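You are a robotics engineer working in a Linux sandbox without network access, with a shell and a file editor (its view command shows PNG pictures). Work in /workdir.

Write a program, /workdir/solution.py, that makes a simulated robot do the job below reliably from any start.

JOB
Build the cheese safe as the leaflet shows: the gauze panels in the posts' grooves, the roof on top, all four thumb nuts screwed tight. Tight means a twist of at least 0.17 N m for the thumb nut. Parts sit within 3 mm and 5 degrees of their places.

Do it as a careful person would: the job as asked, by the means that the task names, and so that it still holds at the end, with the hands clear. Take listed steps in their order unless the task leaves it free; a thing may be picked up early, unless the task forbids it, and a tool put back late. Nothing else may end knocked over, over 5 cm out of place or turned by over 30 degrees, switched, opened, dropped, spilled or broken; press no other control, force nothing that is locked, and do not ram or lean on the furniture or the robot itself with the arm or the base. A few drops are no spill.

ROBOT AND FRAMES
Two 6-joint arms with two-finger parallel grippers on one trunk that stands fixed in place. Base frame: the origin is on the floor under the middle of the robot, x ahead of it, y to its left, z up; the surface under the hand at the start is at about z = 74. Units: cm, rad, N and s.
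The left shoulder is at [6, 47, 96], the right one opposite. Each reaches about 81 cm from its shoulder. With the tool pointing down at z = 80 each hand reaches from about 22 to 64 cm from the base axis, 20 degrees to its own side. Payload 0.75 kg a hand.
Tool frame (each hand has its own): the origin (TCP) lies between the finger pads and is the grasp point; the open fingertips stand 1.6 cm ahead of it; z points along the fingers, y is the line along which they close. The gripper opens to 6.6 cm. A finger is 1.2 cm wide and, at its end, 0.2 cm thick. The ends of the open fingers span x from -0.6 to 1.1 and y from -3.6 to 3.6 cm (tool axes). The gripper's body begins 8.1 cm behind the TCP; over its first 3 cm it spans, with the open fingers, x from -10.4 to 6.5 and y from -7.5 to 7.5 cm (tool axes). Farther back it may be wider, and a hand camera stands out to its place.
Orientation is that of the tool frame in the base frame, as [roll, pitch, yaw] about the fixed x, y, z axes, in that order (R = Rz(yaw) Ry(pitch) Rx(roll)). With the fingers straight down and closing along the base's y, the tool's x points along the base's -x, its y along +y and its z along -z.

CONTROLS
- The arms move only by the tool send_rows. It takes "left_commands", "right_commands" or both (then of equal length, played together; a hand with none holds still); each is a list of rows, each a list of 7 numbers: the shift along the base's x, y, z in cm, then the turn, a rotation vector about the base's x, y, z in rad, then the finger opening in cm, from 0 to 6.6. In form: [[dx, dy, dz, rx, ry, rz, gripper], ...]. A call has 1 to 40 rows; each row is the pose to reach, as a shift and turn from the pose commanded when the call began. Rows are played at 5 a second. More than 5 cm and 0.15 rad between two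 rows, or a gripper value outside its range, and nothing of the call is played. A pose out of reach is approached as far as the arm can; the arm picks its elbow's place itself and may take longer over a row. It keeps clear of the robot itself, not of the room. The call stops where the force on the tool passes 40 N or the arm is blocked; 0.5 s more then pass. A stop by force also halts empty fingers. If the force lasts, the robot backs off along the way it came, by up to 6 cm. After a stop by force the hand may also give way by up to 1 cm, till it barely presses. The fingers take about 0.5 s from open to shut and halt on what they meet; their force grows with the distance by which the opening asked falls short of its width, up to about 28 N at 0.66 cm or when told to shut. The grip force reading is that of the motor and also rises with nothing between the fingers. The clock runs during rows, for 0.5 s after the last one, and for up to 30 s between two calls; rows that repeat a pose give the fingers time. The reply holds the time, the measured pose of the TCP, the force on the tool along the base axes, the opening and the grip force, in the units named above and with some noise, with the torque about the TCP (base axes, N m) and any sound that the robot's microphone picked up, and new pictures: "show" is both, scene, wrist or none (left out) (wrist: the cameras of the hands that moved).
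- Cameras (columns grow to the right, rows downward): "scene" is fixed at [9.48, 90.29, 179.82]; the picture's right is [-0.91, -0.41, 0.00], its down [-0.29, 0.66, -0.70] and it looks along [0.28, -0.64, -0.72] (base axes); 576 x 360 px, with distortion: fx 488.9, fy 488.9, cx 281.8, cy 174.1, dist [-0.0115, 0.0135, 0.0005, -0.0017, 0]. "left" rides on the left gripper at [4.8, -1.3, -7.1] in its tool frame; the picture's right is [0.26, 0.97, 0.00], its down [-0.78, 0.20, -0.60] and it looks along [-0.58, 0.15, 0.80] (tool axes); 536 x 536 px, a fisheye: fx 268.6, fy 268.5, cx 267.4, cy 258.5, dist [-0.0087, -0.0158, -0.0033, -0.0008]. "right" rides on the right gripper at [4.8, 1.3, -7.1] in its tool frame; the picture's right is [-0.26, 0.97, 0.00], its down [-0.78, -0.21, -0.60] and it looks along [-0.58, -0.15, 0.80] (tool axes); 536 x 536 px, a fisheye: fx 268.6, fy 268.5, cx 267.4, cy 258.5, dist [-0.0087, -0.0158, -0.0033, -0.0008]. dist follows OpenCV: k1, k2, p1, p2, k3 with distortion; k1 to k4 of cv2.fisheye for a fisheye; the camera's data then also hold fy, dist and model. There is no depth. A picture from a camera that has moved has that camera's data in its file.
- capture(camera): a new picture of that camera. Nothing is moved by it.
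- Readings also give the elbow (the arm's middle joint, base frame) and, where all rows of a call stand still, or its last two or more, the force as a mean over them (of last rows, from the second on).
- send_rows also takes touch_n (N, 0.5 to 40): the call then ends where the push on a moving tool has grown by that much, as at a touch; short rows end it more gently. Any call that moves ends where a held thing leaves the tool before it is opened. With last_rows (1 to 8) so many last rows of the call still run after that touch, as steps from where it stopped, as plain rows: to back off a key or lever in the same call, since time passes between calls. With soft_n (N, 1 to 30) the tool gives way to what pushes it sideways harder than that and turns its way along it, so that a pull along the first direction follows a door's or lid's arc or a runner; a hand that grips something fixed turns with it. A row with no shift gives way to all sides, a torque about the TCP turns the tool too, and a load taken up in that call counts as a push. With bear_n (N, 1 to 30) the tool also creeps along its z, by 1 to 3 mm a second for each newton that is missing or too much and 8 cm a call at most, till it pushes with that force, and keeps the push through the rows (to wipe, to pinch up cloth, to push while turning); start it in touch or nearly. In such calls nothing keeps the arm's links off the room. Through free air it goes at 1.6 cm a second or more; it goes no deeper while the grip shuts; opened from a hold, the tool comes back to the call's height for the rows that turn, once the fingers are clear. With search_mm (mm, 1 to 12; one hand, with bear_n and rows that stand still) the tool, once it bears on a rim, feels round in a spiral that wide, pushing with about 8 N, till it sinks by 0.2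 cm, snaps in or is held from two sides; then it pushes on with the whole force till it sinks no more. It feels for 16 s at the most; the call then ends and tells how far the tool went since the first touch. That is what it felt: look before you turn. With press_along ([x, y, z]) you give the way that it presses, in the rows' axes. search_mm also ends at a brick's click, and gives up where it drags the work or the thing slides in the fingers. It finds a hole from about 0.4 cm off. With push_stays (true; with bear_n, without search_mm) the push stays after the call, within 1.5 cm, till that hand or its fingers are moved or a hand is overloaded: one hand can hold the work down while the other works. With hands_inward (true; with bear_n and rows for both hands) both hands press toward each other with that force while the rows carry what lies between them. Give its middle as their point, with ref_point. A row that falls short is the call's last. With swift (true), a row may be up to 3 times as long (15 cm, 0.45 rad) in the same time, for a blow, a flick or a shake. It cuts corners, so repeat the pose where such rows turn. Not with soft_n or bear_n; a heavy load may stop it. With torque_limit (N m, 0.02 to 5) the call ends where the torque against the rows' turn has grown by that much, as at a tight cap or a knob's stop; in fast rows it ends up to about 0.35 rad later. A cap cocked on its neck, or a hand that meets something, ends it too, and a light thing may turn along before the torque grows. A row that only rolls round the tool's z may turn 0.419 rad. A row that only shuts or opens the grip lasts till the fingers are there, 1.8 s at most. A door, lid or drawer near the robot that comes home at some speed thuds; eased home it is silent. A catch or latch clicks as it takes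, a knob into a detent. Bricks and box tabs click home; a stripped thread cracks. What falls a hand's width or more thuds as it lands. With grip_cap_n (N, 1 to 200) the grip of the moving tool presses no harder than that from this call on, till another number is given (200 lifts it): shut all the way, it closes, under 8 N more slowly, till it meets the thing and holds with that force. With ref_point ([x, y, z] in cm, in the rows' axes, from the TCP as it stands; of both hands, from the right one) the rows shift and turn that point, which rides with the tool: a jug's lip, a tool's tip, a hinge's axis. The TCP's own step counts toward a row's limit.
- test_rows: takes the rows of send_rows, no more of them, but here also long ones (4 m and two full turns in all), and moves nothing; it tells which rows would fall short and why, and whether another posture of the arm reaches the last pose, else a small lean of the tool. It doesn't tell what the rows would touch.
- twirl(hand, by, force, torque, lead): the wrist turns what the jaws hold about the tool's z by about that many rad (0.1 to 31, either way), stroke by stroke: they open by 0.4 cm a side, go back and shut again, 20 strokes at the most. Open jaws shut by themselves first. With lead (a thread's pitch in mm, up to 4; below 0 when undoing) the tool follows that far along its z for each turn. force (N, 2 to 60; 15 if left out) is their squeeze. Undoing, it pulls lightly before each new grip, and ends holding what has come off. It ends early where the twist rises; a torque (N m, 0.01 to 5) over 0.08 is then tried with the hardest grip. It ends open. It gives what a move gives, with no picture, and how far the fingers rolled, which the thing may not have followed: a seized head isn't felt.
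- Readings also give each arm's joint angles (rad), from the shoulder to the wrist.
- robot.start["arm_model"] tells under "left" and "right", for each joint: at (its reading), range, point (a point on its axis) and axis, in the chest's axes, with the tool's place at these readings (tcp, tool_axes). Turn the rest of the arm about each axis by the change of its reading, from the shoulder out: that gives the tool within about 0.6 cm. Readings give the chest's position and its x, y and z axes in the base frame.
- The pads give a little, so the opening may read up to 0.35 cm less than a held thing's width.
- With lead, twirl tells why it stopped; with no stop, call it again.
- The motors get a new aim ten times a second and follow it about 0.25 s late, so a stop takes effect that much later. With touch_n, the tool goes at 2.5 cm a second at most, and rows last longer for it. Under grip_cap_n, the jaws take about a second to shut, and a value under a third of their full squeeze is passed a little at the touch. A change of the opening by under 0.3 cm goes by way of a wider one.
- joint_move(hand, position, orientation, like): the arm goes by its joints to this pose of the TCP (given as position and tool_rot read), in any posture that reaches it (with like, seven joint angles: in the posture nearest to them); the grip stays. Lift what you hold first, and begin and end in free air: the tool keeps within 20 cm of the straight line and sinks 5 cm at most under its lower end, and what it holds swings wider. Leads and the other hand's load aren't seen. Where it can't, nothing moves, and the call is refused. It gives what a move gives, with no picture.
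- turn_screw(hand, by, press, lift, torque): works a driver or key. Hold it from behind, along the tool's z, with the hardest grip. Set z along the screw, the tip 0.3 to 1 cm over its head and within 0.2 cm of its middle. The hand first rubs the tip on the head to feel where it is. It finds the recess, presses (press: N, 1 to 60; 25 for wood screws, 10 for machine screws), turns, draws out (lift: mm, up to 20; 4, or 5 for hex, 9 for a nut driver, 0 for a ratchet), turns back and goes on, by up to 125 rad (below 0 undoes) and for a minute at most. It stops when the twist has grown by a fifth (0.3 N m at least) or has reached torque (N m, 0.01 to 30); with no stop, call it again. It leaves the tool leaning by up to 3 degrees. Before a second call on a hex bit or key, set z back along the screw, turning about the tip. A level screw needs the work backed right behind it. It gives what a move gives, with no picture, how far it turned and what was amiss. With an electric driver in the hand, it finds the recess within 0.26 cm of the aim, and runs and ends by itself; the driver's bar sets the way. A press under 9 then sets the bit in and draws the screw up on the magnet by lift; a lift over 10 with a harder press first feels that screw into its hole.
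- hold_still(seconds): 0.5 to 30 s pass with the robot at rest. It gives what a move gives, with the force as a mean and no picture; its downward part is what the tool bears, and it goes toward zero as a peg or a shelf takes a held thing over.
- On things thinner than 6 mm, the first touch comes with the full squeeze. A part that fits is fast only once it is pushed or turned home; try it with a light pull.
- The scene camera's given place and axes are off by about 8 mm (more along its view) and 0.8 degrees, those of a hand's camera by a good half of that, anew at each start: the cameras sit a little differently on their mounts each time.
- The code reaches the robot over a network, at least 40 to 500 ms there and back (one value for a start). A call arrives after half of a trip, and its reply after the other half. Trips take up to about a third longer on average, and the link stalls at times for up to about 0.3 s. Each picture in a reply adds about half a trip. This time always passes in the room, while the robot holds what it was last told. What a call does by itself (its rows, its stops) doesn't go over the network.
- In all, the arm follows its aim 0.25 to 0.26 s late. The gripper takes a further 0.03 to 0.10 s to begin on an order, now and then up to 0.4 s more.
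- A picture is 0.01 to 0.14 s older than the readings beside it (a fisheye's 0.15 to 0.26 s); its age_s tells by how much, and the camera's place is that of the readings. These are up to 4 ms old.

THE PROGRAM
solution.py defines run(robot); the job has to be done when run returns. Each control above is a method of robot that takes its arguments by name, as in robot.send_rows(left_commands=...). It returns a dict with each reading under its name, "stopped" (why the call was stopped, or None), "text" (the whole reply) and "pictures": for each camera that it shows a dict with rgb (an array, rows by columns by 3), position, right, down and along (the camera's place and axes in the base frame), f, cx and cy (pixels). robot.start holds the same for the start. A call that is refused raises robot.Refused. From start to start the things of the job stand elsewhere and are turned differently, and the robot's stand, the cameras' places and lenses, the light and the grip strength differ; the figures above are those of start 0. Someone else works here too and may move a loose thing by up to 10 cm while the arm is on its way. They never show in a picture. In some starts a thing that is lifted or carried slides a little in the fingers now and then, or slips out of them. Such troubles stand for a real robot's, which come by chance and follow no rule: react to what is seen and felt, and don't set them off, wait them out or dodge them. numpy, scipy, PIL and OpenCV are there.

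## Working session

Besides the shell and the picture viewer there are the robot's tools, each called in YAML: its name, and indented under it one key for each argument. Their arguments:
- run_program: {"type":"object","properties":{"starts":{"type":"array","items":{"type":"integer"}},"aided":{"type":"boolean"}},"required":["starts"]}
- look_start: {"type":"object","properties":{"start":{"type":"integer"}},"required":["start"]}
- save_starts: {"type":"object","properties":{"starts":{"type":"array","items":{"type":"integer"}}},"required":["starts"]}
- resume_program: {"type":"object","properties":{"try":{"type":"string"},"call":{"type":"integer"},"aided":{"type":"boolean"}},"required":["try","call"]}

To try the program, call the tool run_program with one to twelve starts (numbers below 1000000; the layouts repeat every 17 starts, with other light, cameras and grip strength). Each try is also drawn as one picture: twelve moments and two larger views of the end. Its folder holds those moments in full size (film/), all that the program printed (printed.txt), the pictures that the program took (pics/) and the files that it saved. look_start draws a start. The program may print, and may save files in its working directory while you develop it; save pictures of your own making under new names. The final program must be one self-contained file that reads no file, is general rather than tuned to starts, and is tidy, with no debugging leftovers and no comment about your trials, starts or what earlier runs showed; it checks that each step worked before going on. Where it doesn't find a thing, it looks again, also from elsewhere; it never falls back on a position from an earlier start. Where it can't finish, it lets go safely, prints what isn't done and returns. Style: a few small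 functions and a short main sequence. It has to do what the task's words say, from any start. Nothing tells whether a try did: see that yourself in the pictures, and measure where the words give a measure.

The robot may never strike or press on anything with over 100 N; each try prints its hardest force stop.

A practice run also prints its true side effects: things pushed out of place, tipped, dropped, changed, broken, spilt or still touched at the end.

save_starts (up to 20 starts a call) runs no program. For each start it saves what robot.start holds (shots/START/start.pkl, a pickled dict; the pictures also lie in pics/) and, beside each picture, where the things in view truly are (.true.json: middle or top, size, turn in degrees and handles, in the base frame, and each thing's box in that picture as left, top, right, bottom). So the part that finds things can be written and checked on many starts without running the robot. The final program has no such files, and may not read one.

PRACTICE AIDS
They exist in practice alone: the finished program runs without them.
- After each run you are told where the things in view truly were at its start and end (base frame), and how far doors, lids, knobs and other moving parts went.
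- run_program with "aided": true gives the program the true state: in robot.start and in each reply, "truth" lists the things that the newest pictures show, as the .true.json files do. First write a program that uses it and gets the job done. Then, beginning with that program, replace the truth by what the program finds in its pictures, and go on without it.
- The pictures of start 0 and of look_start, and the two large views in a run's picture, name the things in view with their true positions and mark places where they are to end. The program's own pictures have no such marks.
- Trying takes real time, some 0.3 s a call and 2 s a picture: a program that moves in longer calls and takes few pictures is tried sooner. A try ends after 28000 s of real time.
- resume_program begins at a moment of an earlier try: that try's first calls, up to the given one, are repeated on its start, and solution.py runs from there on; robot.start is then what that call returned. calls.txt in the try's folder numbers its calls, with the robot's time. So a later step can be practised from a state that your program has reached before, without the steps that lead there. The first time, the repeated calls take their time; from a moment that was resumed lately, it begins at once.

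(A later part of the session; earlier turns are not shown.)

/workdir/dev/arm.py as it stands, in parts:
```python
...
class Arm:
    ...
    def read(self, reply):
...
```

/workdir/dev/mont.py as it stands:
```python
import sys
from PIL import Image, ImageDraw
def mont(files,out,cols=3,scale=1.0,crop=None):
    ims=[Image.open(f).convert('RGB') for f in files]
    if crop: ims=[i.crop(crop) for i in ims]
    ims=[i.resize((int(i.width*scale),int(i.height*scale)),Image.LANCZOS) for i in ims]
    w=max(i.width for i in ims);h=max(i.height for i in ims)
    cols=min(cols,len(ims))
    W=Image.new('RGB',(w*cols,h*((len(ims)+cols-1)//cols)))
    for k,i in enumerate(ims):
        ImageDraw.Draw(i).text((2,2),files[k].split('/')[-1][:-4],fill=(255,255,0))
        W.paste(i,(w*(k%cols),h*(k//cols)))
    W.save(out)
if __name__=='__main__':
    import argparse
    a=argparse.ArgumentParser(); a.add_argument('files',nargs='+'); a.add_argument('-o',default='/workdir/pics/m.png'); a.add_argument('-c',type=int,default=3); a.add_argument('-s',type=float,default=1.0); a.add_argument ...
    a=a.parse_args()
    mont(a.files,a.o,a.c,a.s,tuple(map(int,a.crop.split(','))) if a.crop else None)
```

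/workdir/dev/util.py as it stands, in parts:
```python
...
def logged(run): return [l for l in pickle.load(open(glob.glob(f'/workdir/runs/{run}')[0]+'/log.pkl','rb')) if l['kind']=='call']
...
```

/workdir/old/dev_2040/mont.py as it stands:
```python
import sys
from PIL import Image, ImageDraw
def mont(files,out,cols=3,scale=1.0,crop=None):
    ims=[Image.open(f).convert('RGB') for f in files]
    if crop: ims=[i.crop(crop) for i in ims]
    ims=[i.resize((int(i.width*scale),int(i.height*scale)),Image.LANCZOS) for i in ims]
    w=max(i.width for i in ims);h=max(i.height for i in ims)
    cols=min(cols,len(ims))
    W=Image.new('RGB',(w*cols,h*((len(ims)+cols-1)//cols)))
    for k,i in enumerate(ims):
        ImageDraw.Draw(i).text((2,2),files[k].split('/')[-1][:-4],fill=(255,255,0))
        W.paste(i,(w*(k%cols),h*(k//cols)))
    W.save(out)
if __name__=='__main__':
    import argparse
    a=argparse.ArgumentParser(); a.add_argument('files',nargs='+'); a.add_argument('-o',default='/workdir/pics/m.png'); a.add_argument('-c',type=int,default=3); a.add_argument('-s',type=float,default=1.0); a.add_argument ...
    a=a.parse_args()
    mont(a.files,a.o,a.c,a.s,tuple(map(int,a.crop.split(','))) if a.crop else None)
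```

run_program:
  starts: [26]
  aided: true

```text
start 26: the program ran to its end; ended at 892 s after 213 calls; force stops 0; side effects: none; picture: runs/019_start26/film.png
truly, at the start (base frame, cm): cheese safe base middle [38.7, 16.8, 75.0], turned -174.0 degrees; corner post middle [50.5, 47.4, 81.0], turned -92.0 degrees; corner post middle [50.3, 41.9, 81.0], turned -92.0 degrees; corner post middle [50.1, 36.4, 81.0], turned -92.0 degrees; corner post middle [49.9, 30.9, 81.0], turned -92.0 degrees; short gauze panel middle [25.9, 39.6, 79.3], turned -88.0 degrees; long gauze panel middle [30.7, 39.8, 79.3], turned -88.0 degrees; short gauze panel middle [35.5, 40.0, 79.3], turned -88.0 degrees; long gauze panel middle [40.3, 40.1, 79.3], turned -88.0 degrees; cheese safe roof middle [29.5, -15.1, 75.9], turned -98.0 degrees; thumb nut middle [56.0, -10.3, 74.6], turned -16.0 degrees; thumb nut middle [50.7, -33.1, 74.6], turned 157.0 degrees; thumb nut middle [53.2, -5.0, 74.6], turned 65.0 degrees; thumb nut middle [43.5, -5.9, 74.6], turned 90.0 degrees; panel holder middle [33.1, 39.9, 75.1], turned -88.0 degrees; post holder middle [50.2, 39.1, 75.0], turned -92.0 degrees
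truly, at the end (base frame, cm): cheese safe base middle [28.2, 11.9, 75.0], turned -94.0 degrees; corner post middle [34.0, 2.9, 81.0], turned 86.0 degrees; corner post middle [35.3, 20.0, 81.0], turned 176.0 degrees; corner post middle [22.3, 20.9, 81.0], turned -94.0 degrees; corner post middle [21.0, 3.9, 81.0], turned -4.0 degrees; short gauze panel middle [27.5, 3.4, 80.8], turned -4.0 degrees; short gauze panel middle [28.8, 20.5, 80.8], turned -4.0 degrees; long gauze panel middle [21.6, 12.4, 80.8], turned -95.0 degrees; cheese safe roof middle [28.0, 11.9, 87.7], turned -94.0 degrees; thumb nut middle [35.4, 18.2, 87.4], turned -32.0 degrees; thumb nut middle [22.3, 20.9, 87.9], turned 36.0 degrees; thumb nut middle [21.0, 3.9, 87.9], turned -59.0 degrees; panel holder middle [33.1, 39.9, 75.1], turned -88.0 degrees; post holder middle [50.0, 39.2, 75.0], turned -92.0 degrees
calls 213 clock 892 real 1745 in calls 1647
```

```bash
cd /workdir; grep -v '  view' runs/019*/trace.txt | cut -c1-330
```

```text
c2 t7   search base 0.88 [0.98 0.93]
c2 t7   search panel holder 0.53 [0.68 0.44]
c2 t7   search roof 0.72 [0.71 0.69]
c2 t7   search post holder 0.60 [0.18 0.01]
c3 t13   search post holder 0.87 [0.63 0.55]
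c8 t40 site [30.79+11.49j] [85.89] 16.55 2159.18 edge 21.00 [0.83 0.   0.   0.  ] [0. 0. 0. 0.]
c8 t40 slide 0.66 0.00 left [10.02 -6.62  0.8 ]
c11 t54 in [0.06 -0.07 -0.02|3 -1 -1]
c13 t61 slid [0.32 0.33 -0.03|3 -8 -39] [1.44 0.29 -0.01|0 0 -279] 1.68 [11.6, -8.0, -6.3]
c14 t65 slid [0.17 0.27 -0.11|-2 -7 -7] [0.36 0.26 -0.02|0 0 -60] 1.75 [8.0, -7.2, -6.3]
c15 t68 slid [-0.05 0.18 -0.03|-1 -1 2] [-0.08 0.18 -0.02|0 0 9] 1.74 [3.7, -2.7, -7.1]
c18 t74 site [29.3+11.61j] [85.98] 18.26 20.81 edge 21.00 [0. 0. 0. 0.] [0. 0. 0. 0.]
c18 t74 STATE 18
c18 t74 route post 0.87 left lean 0.00 [34.18  2.68 75.98] True
c21 t84 pick post left [-0.03 0.03 0.09|-2 -1 -1] 2.30
c23 t94 at post [0.05 0.02 3.02|14 0 -0] 3.03 in hand [-0.25  0.03  8.47] lean 1 2.30 [2.7, -3.9, 4.4]
c24 t98 at post [0.13 0.02 0.40|4 -11 4] 0.41 in hand [-0.27  0.03  8.47] lean 1 2.30 [2.6, -4.8, 4.9]
c25 t100 at post [0.06 -0.02 -0.00|2 -12 -2] 0.01 in hand [-0.26  0.02  8.46] lean 2 2.30 [-0.5, 2.1, 10.4]
c27 t105 placed [-0.03 -0.00 -0.02|5 2 -14] 0.40 226
c27 t105 STATE 27
c27 t105 route post 0.96 left lean 0.00 [21.05  3.63 75.97] True
c30 t114 pick post left [-0.06 0.05 0.04|5 -3 4] 2.35
c32 t122 at post [0.06 -0.03 2.83|-9 -3 20] 2.84 in hand [ 0.39 -0.03  8.52] lean 1 2.35 [1.1, -3.6, 4.6]
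c33 t125 at post [-0.36 0.02 0.38|1 46 7] 0.42 in hand [ 0.39 -0.03  8.54] lean 3 2.35 [1.5, -3.7, 4.6]
c34 t128 at post [-0.36 -0.06 -0.03|1 39 1] 0.00 in hand [ 0.4  -0.02  8.54] lean 6 2.35 [-1.5, 1.4, 10.4]
c36 t132 placed [0.02 0.01 0.00|2 3 -3] 0.42 151
c36 t132 STATE 36
c36 t132 route post 0.94 left lean 0.00 [35.2  19.62 75.96] True
c39 t142 pick post left [-0.02 -0.02 0.10|1 -3 -3] 2.28
c41 t150 at post [-0.12 0.11 3.00|-5 10 -6] 3.01 in hand [-0.32 -0.    8.43] lean 0 2.28 [3.0, -2.8, 4.9]
c42 t153 at post [-0.05 -0.01 0.42|-1 2 -0] 0.42 in hand [-0.32 -0.    8.43] lean 1 2.28 [2.3, -4.0, 4.2]
c43 t156 at post [-0.08 -0.01 0.05|-2 5 2] 0.05 in hand [-0.31 -0.    8.42] lean 1 2.28 [2.6, -3.2, 17.3]
c45 t160 placed [-0.06 0.01 -0.01|2 4 1] 0.53 257
c45 t160 STATE 45
c45 t160 route post 0.46 left lean 0.00 [22.21 20.59 75.98] True
c48 t168 pick post left [0.11 0.05 0.14|-4 2 -2] 2.30
c50 t175 at post [0.08 0.06 3.10|-2 -6 1] 3.11 in hand [0.03 0.19 8.42] lean 1 2.30 [1.6, -3.3, 5.8]
c51 t179 at post [0.01 0.00 0.43|-7 -0 1] 0.44 in hand [0.03 0.18 8.43] lean 1 2.30 [2.5, -2.3, 5.0]
c52 t182 at post [0.05 0.02 0.04|-6 7 1] 0.05 in hand [0.03 0.17 8.44] lean 0 2.30 [1.5, -1.4, 20.7]
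c54 t186 placed [0.00 0.03 -0.01|-4 3 -3] 0.40 231
c54 t186 STATE 54
c54 t186 STATE 54
c54 t186 route panel 0.87 left lean 0.00 [27.51  3.19 75.97] True
c57 t196 pick panel left [-0.02 -0.04 -0.02|1 1 -0] 0.50
c59 t204 at panel [0.21 0.08 11.25|7 -15 2] 11.35 in hand [0.1  0.01 9.17] lean 1 0.50 [2.6, -4.9, 5.1]
c60 t208 at panel [-0.39 -0.00 9.31|-3 62 -2] 9.67 in hand [0.04 0.   9.19] lean 3 0.50 [2.1, -4.0, 9.4]
c61 t211 at panel [-0.04 0.06 11.53|-5 7 2] 11.57 in hand [0.05 0.01 9.18] lean 3 0.50 [9.8, -20.5, 3.4]
c62 t215 at panel [-0.54 -0.07 9.24|-7 89 10] 9.76 in hand [-0.1   0.    9.19] lean 9 0.50 [3.7, -4.5, 9.2]
c63 t219 at panel [-0.16 0.06 11.45|-3 16 3] 11.54 in hand [-0.12 -0.    9.19] lean 9 0.50 [7.6, -19.1, 2.1]
c64 t222 at panel [-0.90 -0.00 9.02|-3 134 2] 9.80 in hand [-0.32 -0.02  9.19] lean 17 0.50 [3.8, -6.2, 8.0]
c65 t226 at panel [-0.20 -0.04 11.46|-7 12 5] 11.54 in hand [-0.32 -0.02  9.19] lean 18 0.50 [6.7, -18.7, 2.0]
c66 t230 at panel [-0.54 -0.08 9.31|-7 82 2] 9.79 in hand [-0.43 -0.03  9.17] lean 23 0.50 [1.7, -3.2, 9.8]
c67 t234 at panel [-0.14 0.04 11.40|-2 16 0] 11.50 in hand [-0.44 -0.03  9.15] lean 24 0.50 [5.3, -18.7, 1.7]
c68 t238 at panel [-0.05 0.07 8.78|3 1 5] 8.79 in hand [-0.44 -0.03  9.14] lean 24 0.50 [1.1, -3.1, 6.0]
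c69 t242 at panel [0.03 -0.09 -0.10|-3 12 5] -0.03 in hand [-0.44 -0.01  9.16] lean 25 0.50 [-0.1, -7.4, 11.8]
c71 t246 placed [0.00 -0.01 -0.00|3 1 2] 0.69 245
c71 t246 STATE 71
c71 t246 route panel 0.79 left lean 0.00 [34.58 11.17 75.95] True
c74 t257 pick panel left [0.02 0.03 0.03|-4 4 -1] 0.51
c76 t263 at panel [-0.14 -0.12 11.38|-2 -0 1] 11.38 in hand [ 0.02 -0.03  9.04] lean 0 0.51 [2.6, -2.8, 5.2]
c77 t266 at panel [0.02 -0.06 8.81|-9 -11 -2] 8.90 in hand [ 0.03 -0.02  9.06] lean 1 0.51 [2.4, -3.8, 6.1]
c78 t270 at panel [0.06 0.09 0.01|4 -2 -2] 0.03 in hand [ 0.04 -0.04  9.06] lean 1 0.51 [1.8, -2.8, 13.3]
c80 t275 placed [0.15 0.07 -0.00|-4 10 1] 0.68 251
c80 t275 STATE 80
c80 t275 route panel 10.60 left lean 10.00 [21.6  12.09 75.98] True
c83 t283 pick panel left [-0.02 -0.02 -0.01|0 -1 5] 0.49
c85 t290 at panel [0.21 -0.07 11.33|-11 -18 -6] 11.48 in hand [-0.01 -0.03  9.19] lean 9 0.49 [1.5, -3.0, 6.1]
c86 t293 at panel [1.03 0.10 9.04|4 -103 0] 9.84 in hand [-0.03 -0.07  9.31] lean 4 0.49 [2.6, 0.7, 8.3]
c87 t297 at panel [-0.17 -0.03 11.29|2 -8 0] 11.35 in hand [ 0.11 -0.08  9.34] lean 3 0.49 [-4.1, 12.5, -4.2]
c88 t300 at panel [0.59 0.15 9.20|3 -67 -0] 9.73 in hand [ 0.2  -0.08  9.33] lean 1 0.49 [1.9, -1.6, 8.0]
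c89 t304 at panel [-0.04 -0.08 11.33|-0 -16 3] 11.46 in hand [ 0.26 -0.09  9.34] lean 2 0.49 [-3.7, 12.4, -4.3]
c90 t307 at panel [0.74 0.18 9.20|8 -74 1] 9.78 in hand [ 0.31 -0.1   9.34] lean 5 0.49 [1.4, -2.4, 9.1]
c91 t310 at panel [-0.12 -0.08 11.36|1 -9 -2] 11.43 in hand [ 0.37 -0.09  9.33] lean 6 0.49 [-4.6, 12.8, -4.7]
c92 t314 at panel [0.63 0.07 9.28|3 -60 4] 9.75 in hand [ 0.4  -0.09  9.33] lean 8 0.49 [2.0, -2.4, 8.9]
c93 t317 at panel [0.06 -0.01 11.38|-0 -13 -1] 11.48 in hand [ 0.45 -0.09  9.31] lean 9 0.49 [-3.6, 13.9, -4.4]
c94 t320 at panel [0.55 0.17 9.30|4 -49 3] 9.68 in hand [ 0.47 -0.1   9.31] lean 11 0.49 [0.6, -2.1, 9.1]
c95 t324 at panel [0.09 -0.00 11.45|-0 -17 -1] 11.59 in hand [ 0.51 -0.1   9.3 ] lean 12 0.49 [-4.3, 14.6, -4.2]
c96 t327 at panel [0.58 0.08 9.23|4 -55 1] 9.66 in hand [ 0.54 -0.1   9.3 ] lean 15 0.49 [0.9, -1.8, 8.2]
c97 t331 at panel [0.10 -0.03 11.43|-2 -11 1] 11.52 in hand [ 0.55 -0.1   9.29] lean 16 0.49 [-4.7, 15.0, -3.8]
c98 t334 at panel [0.49 0.09 9.26|6 -51 1] 9.66 in hand [ 0.57 -0.1   9.26] lean 18 0.49 [1.5, -3.6, 9.1]
c99 t338 at panel [0.07 -0.02 11.41|-0 -10 5] 11.50 in hand [ 0.59 -0.1   9.24] lean 19 0.49 [-4.0, 14.4, -4.5]
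c100 t341 at panel [0.12 -0.01 8.99|2 -2 -2] 9.01 in hand [ 0.61 -0.1   9.23] lean 19 0.49 [1.3, -4.0, 5.0]
c101 t345 at panel [0.12 0.13 -0.19|4 3 -0] -0.16 in hand [ 0.61 -0.1   9.2 ] lean 18 0.49 [0.1, -2.7, 6.8]
c103 t350 placed [0.08 0.08 -0.01|-4 4 1] 0.78 230
c103 t350 STATE 103
c103 t350 route panel 0.83 left lean 0.00 [28.71 20.11 75.98] True
c106 t358 pick panel left [0.02 -0.03 -0.02|3 -0 5] 0.47
c108 t365 at panel [0.09 -0.05 11.51|4 -4 5] 11.53 in hand [-0.08  0.02  9.1 ] lean 1 0.47 [1.6, 0.5, 3.5]
c109 t369 at panel [-0.90 -0.04 9.26|-3 113 -0] 9.92 in hand [-0.16  0.02  9.09] lean 7 0.47 [1.4, -1.8, 9.6]
c110 t372 at panel [-0.01 0.02 11.53|-1 8 4] 11.58 in hand [-0.18  0.03  9.07] lean 7 0.47 [8.7, -9.3, 2.8]
c111 t376 at panel [-0.07 -0.01 8.89|1 3 4] 8.91 in hand [-0.19  0.03  9.07] lean 7 0.47 [1.8, -2.2, 6.3]
c112 t380 at panel [-0.01 -0.17 0.03|-3 6 -0] 0.06 in hand [-0.15  0.03  9.11] lean 8 0.47 [-1.9, 0.0, 17.3]
c114 t385 placed [0.05 -0.06 -0.01|4 2 1] 0.60 251
c114 t385 STATE 114
c114 t385 STATE 114
c114 t385 route roof 6.29 right lean 30.00 [28.12 11.64 85.77] True
c118 t397 pick roof right [-0.03 -0.06 -0.05|4 6 -2] 1.77
c121 t408 at roof [-0.45 0.08 2.44|-0 5 2] 2.50 in hand [ 0.12 -0.02  2.91] lean 29 1.77 [-2.3, -6.8, 0.7]
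c123 t413 at roof [0.22 -0.12 0.94|-14 -74 2] 1.85 in hand [0.17 0.02 2.91] lean 25 1.77 [1.1, 0.8, 5.3]
c125 t419 at roof [-0.28 -0.17 2.80|0 -1 0] 2.82 in hand [0.21 0.03 2.91] lean 25 1.77 [-10.2, -24.1, -5.2]
c127 t424 at roof [-0.07 0.07 0.42|2 8 -1] 0.52 in hand [0.19 0.03 2.9 ] lean 25 1.77 [1.7, 3.4, 3.5]
c129 t429 at roof [0.25 -0.04 0.21|1 -4 2] 0.26 in hand [0.18 0.04 2.89] lean 25 1.77 [-2.4, -2.6, 6.6]
c131 t434 placed [0.03 -0.02 0.05|-2 -5 -1] 0.98 124
c131 t434 STATE 131
c131 t434 route nut 23.13 right lean 15.00 [22.52  8.81 86.61] False
c135 t446 pick nut right [-0.05 0.05 -0.11|-2 -4 3] 2.31
c137 t452 at nut [0.05 -0.05 1.74|8 -3 -7] 1.75 in hand [0.01 0.02 2.11] lean 15 2.31 [1.7, 3.7, 4.5]
c138 t456 at nut [0.12 0.02 0.12|6 -9 -2] 0.14 in hand [0.01 0.02 2.11] lean 15 2.30 [3.6, 7.0, 10.0]
c140 t461 placed [0.10 0.01 0.00|0 -0 -0] 0.69 68
c140 t461 route nut 6.57 left lean 0.00 [34.02  3.06 87.36] True
c144 t475 pick nut left [-0.08 -0.02 -0.06|1 4 -4] 2.19
c146 t480 at nut [0.11 0.19 1.47|-0 2 2] 1.48 in hand [-0.04 -0.07  2.01] lean 0 2.19 [2.0, -5.2, 5.1]
c147 t483 at nut [0.02 -0.05 -0.10|-4 2 -3] -0.10 in hand [-0.04 -0.07  2.01] lean 0 2.19 [2.9, -5.3, 8.0]
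c148 t529   STOP the arm has no room for the strokes
c148 t529 twirl 0.55 2.27 fingers rolled: 3.159 | strokes: 6 | stopped: the arm has no room for the strokes
c150 t532 placed [-0.08 0.03 0.00|-0 -0 0] 0.11 45
c150 t532 STATE 150
c150 t532 route nut 27.68 right lean 30.00 [22.62  8.56 86.69] False
c154 t550 pick nut right [-0.12 0.20 0.00|-6 -4 -1] 2.37
c156 t556 at nut [-0.10 -0.26 1.72|2 -1 7] 1.72 in hand [-0.18 -0.09  1.98] lean 30 2.37 [1.2, 2.6, 5.1]
c157 t560 at nut [0.02 -0.11 0.04|-34 57 -3] 0.12 in hand [-0.23 -0.11  2.05] lean 34 2.32 [1.8, 2.9, 8.0]
c159 t565 placed [0.13 -0.03 0.00|-0 -0 -0] 0.56 63
c159 t565 route nut 6.78 left lean 0.00 [21.13  3.78 87.4 ] True
c163 t579 pick nut left [-0.07 0.01 0.16|-2 2 0] 2.35
c165 t584 at nut [-0.09 0.06 1.55|-3 1 1] 1.55 in hand [-0.06 -0.04  1.79] lean 0 2.35 [1.5, -4.2, 6.0]
c166 t587 at nut [-0.06 0.03 -0.15|1 3 2] -0.15 in hand [-0.06 -0.04  1.79] lean 0 2.35 [0.7, -3.1, 9.0]
c167 t658   STOP the grip shut on nothing
c167 t658 twirl -0.70 3.85 fingers rolled: 3.718 | strokes: 4 | stopped: the grip shut on nothing
c169 t662 placed [0.15 0.15 0.00|-0 0 -0] 0.34 50
c169 t662 STATE 169
c169 t662 route nut 27.22 right lean 30.00 [22.54  8.66 86.71] False
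c174 t681 pick nut right [-0.07 0.05 -0.04|-1 -5 0] 2.41
c176 t688 at nut [-0.06 0.14 1.72|5 -3 11] 1.73 in hand [-0.28 -0.15  1.95] lean 30 2.41 [0.7, 3.1, 5.0]
c177 t691 at nut [-0.05 -0.01 -0.06|-31 52 -0] 0.01 in hand [-0.3  -0.16  2.  ] lean 34 2.41 [3.5, 6.0, 9.6]
c179 t696 placed [0.02 0.04 -0.00|0 -0 -0] 0.57 63
c179 t696 route nut 6.60 left lean 0.00 [35.45 19.67 87.38] True
c183 t710 pick nut left [0.05 0.32 -0.04|-2 -2 -10] 2.40
c185 t716 at nut [-0.25 -0.13 1.61|1 9 -0] 1.62 in hand [0.04 0.02 1.98] lean 0 2.40 [2.0, -3.1, 5.0]
c186 t719 at nut [-0.15 -0.11 -0.06|3 2 3] -0.05 in hand [0.04 0.02 1.98] lean 0 2.40 [2.4, -1.5, 8.4]
c187 t742   STOP the grip shut on nothing
c187 t742 twirl -0.29 0.00 fingers rolled: 2.793 | strokes: 2 | stopped: the grip shut on nothing
c189 t746 placed [-0.03 -0.02 0.00|0 -0 0] 0.10 50
c189 t746 STATE 189
c189 t746 route nut 23.38 right lean 15.00 [22.39  8.72 86.71] False
c192 t759 route nut 23.38 right lean 15.00 [22.38  8.72 86.71] False
c194 t766 route nut 23.38 right lean 15.00 [22.38  8.72 86.71] False
c197 t773 pick nut right [-0.04 0.00 -0.07|-0 -1 -0] 2.36
c199 t780 at nut [-0.07 -0.11 1.61|-1 -3 -1] 1.62 in hand [0.02 0.01 2.07] lean 15 2.36 [0.7, 3.1, 4.0]
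c200 t784 at nut [0.02 -0.08 -0.06|-2 -4 -0] -0.05 in hand [0.02 0.01 2.07] lean 15 2.36 [-3.0, -9.7, 3.9]
c202 t788 placed [-0.06 -0.13 -0.00|0 -0 0] 0.56 57
c202 t788 route nut 6.81 left lean 0.00 [22.2  20.82 87.42] True
c206 t803 pick nut left [-0.02 0.05 0.06|-1 -1 -1] 2.23
c208 t808 at nut [-0.05 -0.10 1.75|-1 3 0] 1.76 in hand [-0.02 -0.01  1.89] lean 0 2.23 [-0.2, -2.4, 5.5]
c209 t812 at nut [-0.00 -0.10 0.04|-2 1 2] 0.04 in hand [-0.02 -0.01  1.89] lean 0 2.23 [1.8, -3.8, 14.6]
c210 t878 twirl -0.74 6.52 fingers rolled: 2.653 | strokes: 4
c212 t882 placed [0.20 -0.01 0.00|0 0 -0] 0.30 54
c212 t882 STATE 212
c212 t882 STATE 212
```

View /workdir/runs/019_start26/film.png

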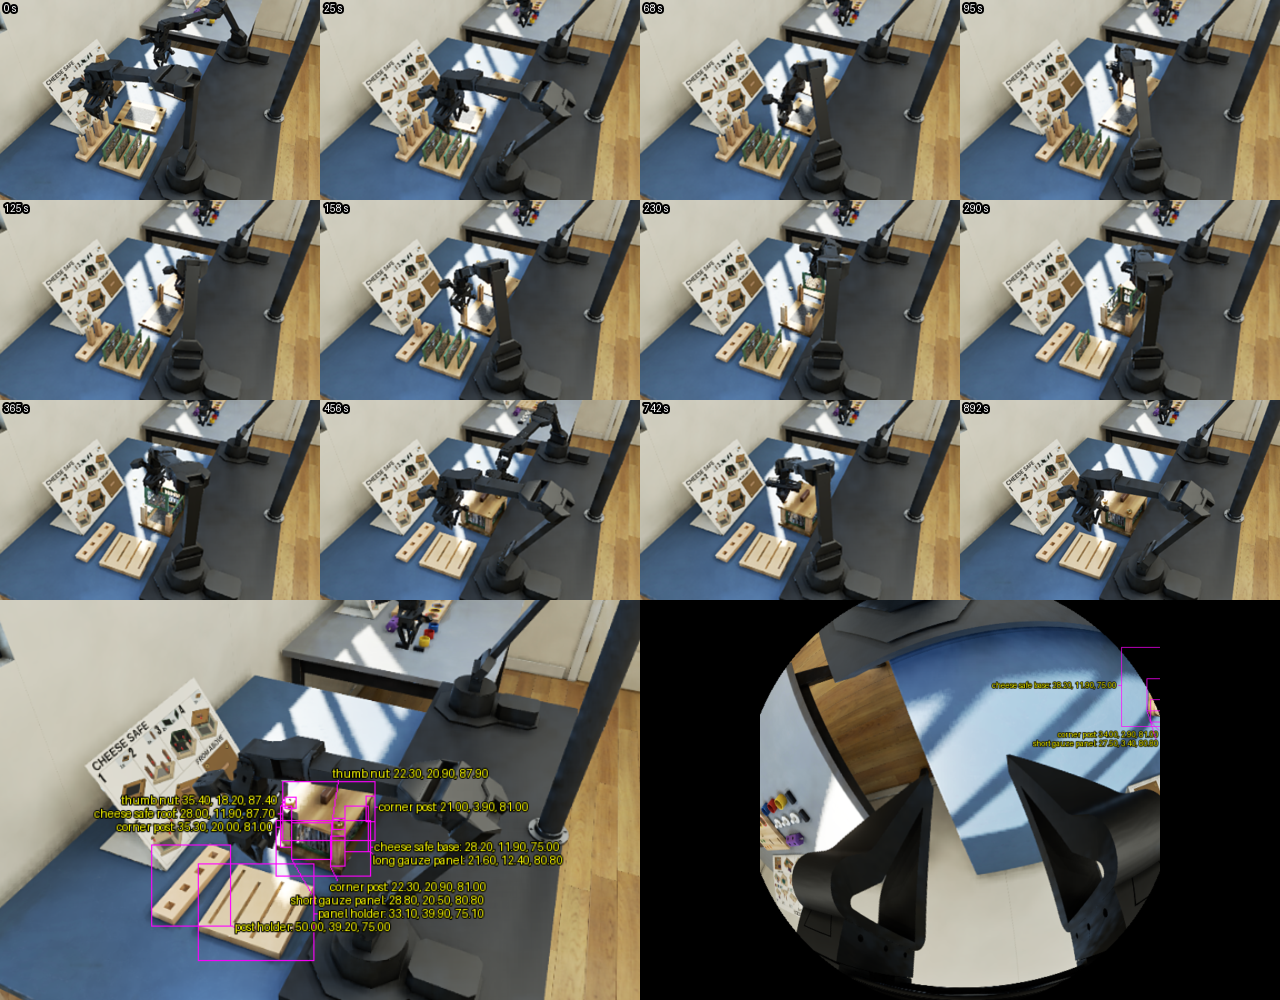

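```bash
cd /workdir; python3 - <<'E'
exec(open('/workdir/dev/util.py').read())
C=logged('019*')
for i in (147,148,166,167,186,187,209,210):
    c=C[i-1]; r=c['reply']; print(i,c['name'],'real %.0f'%c['real'],r['clock'],r['left_position'],r['left_tool_rot'],r['left_joint angles'],r['left_contact_force'],r['left_wrist_torque'],r['left_finger_gap'],r['left_grip_force'])
print(C[209]['reply']['text'][:1500])
print(sum(c['real'] for c in C[:131]), sum(c['real'] for c in C[131:]), sum(c['real'] for c in C if c['name']=='twirl'))
for i in range(131,147): print(i+1,len(C[i]['kw'].get('left_commands') or C[i]['kw'].get('right_commands')),C[i]['kw'].get('show'),'%.1f'%(C[i]['reply']['clock']-C[i-1]['reply']['clock']),'%.1f'%C[i]['real'])
E
R=runs/019_start26; python3 dev/mont.py $R/v146.jpg $R/v147.jpg $R/v150.jpg $R/v169.jpg $R/v189.jpg $R/v212.jpg -c 3
```

```text
147 send_rows real 7 483.3 [34.13, 2.21, 89.28] [3.03, -0.009, 1.95] [1.052, 0.677, 0.0, 1.112, -0.115, 1.347, -0.117] [2.9, -5.3, 8.0] [0.26, 0.28, 0.07] 2.19 32.7
148 twirl real 95 528.8 [34.26, 2.21, 89.8] [-3.034, -0.044, -0.619] [1.052, 0.684, 0.0, 1.082, -0.119, 1.382, -2.684] [1.6, -2.7, 0.5] [0.27, 0.04, 0.04] 2.27 12.1
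166 send_rows real 8 587.2 [21.25, 3.21, 89.11] [3.042, 0.017, 1.941] [1.279, 0.45, 0.0, 1.511, -0.11, 1.173, 0.12] [0.7, -3.1, 9.0] [0.4, 0.03, 0.1] 2.35 33.2
167 twirl real 138 658.0 [20.89, 2.66, 88.44] [-3.009, 0.012, -1.28] [1.302, 0.487, 0.0, 1.478, -0.141, 1.196, -3.067] [-3.4, 1.0, 3.8] [-0.05, 0.2, -0.09] 3.85 13.5
186 send_rows real 10 719.4 [35.95, 19.46, 89.36] [3.044, 0.021, 2.447] [0.792, 0.276, 0.0, 1.782, -0.112, 1.077, 0.15] [2.4, -1.5, 8.4] [0.18, 0.39, 0.12] 2.4 32.8
187 twirl real 54 742.2 [35.63, 19.37, 89.1] [3.049, -0.066, 1.606] [0.806, 0.274, 0.0, 1.794, -0.129, 1.065, -0.67] [2.2, -1.9, 1.4] [0.3, 0.13, 0.01] 0.0 19.5
209 send_rows real 10 811.8 [22.9, 20.51, 89.36] [3.046, -0.002, 1.92] [1.063, 0.007, 0.0, 2.154, -0.115, 0.97, -0.096] [1.8, -3.8, 14.6] [0.33, 0.35, 0.13] 2.23 33.1
210 twirl real 92 878.2 [23.34, 20.3, 88.81] [-2.981, 0.018, -1.119] [1.096, 0.045, 0.0, 2.133, -0.194, 0.984, -3.06] [-0.2, 5.8, 6.5] [-0.36, 0.01, -0.05] 6.52 0.0
clock: 878.2
left_position: [23.34, 20.3, 88.81]
left_tool_rot: [-2.981, 0.018, -1.119]
left_contact_force: [-0.2, 5.8, 6.5]
left_mean force: [1.1, 2.76, 6.04]
left_wrist_torque: [-0.36, 0.01, -0.05]
left_finger_gap: 6.52
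left_grip_force: 0.0
left_joint angles: [1.096, 0.045, 0.0, 2.133, -0.194, 0.984, -3.06]
left_elbow: [9.37, 40.36, 125.78]
right_position: [27.1, -45.1, 101.89]
right_tool_rot: [-3.136, 0.007, 3.079]
right_contact_force: [0.9, -0.7, 0.8]
right_mean force: [0.82, -0.15, -0.1]
right_wrist_torque: [-0.02, 0.0, 0.05]
right_finger_gap: 3.96
right_grip_force: 0.0
right_joint angles: [0.098, -0.485, 0.0, 2.171, -0.007, 1.45, 0.161]
right_elbow: [-2.64, -47.98, 125.55]
chest position: [0.0, -0.0, 95.99]
chest axes: [[1.0, 0.0, 0.0], [0.0, 1.0, 0.0], [0.0, 0.0, 1.0]]
fingers rolled: 2.653
strokes: 4
798.174542427063 848.3376152515411 379.0692982673645
132 15 None 4.5 5.0
133 15 wrist 3.7 5.5
134 7 None 2.7 3.2
135 2 None 1.3 2.1
136 5 None 1.7 3.6
137 18 wrist 4.3 8.2
138 9 wrist 3.6 7.8
139 2 None 2.8 5.7
140 8 wrist 2.2 3.7
141 21 None 5.7 5.8
142 20 wrist 4.7 7.1
143 7 None 2.6 3.0
144 2 None 1.3 3.4
145 5 None 1.7 5.0
146 12 wrist 3.1 7.1
147 8 wrist 3.1 6.6
```

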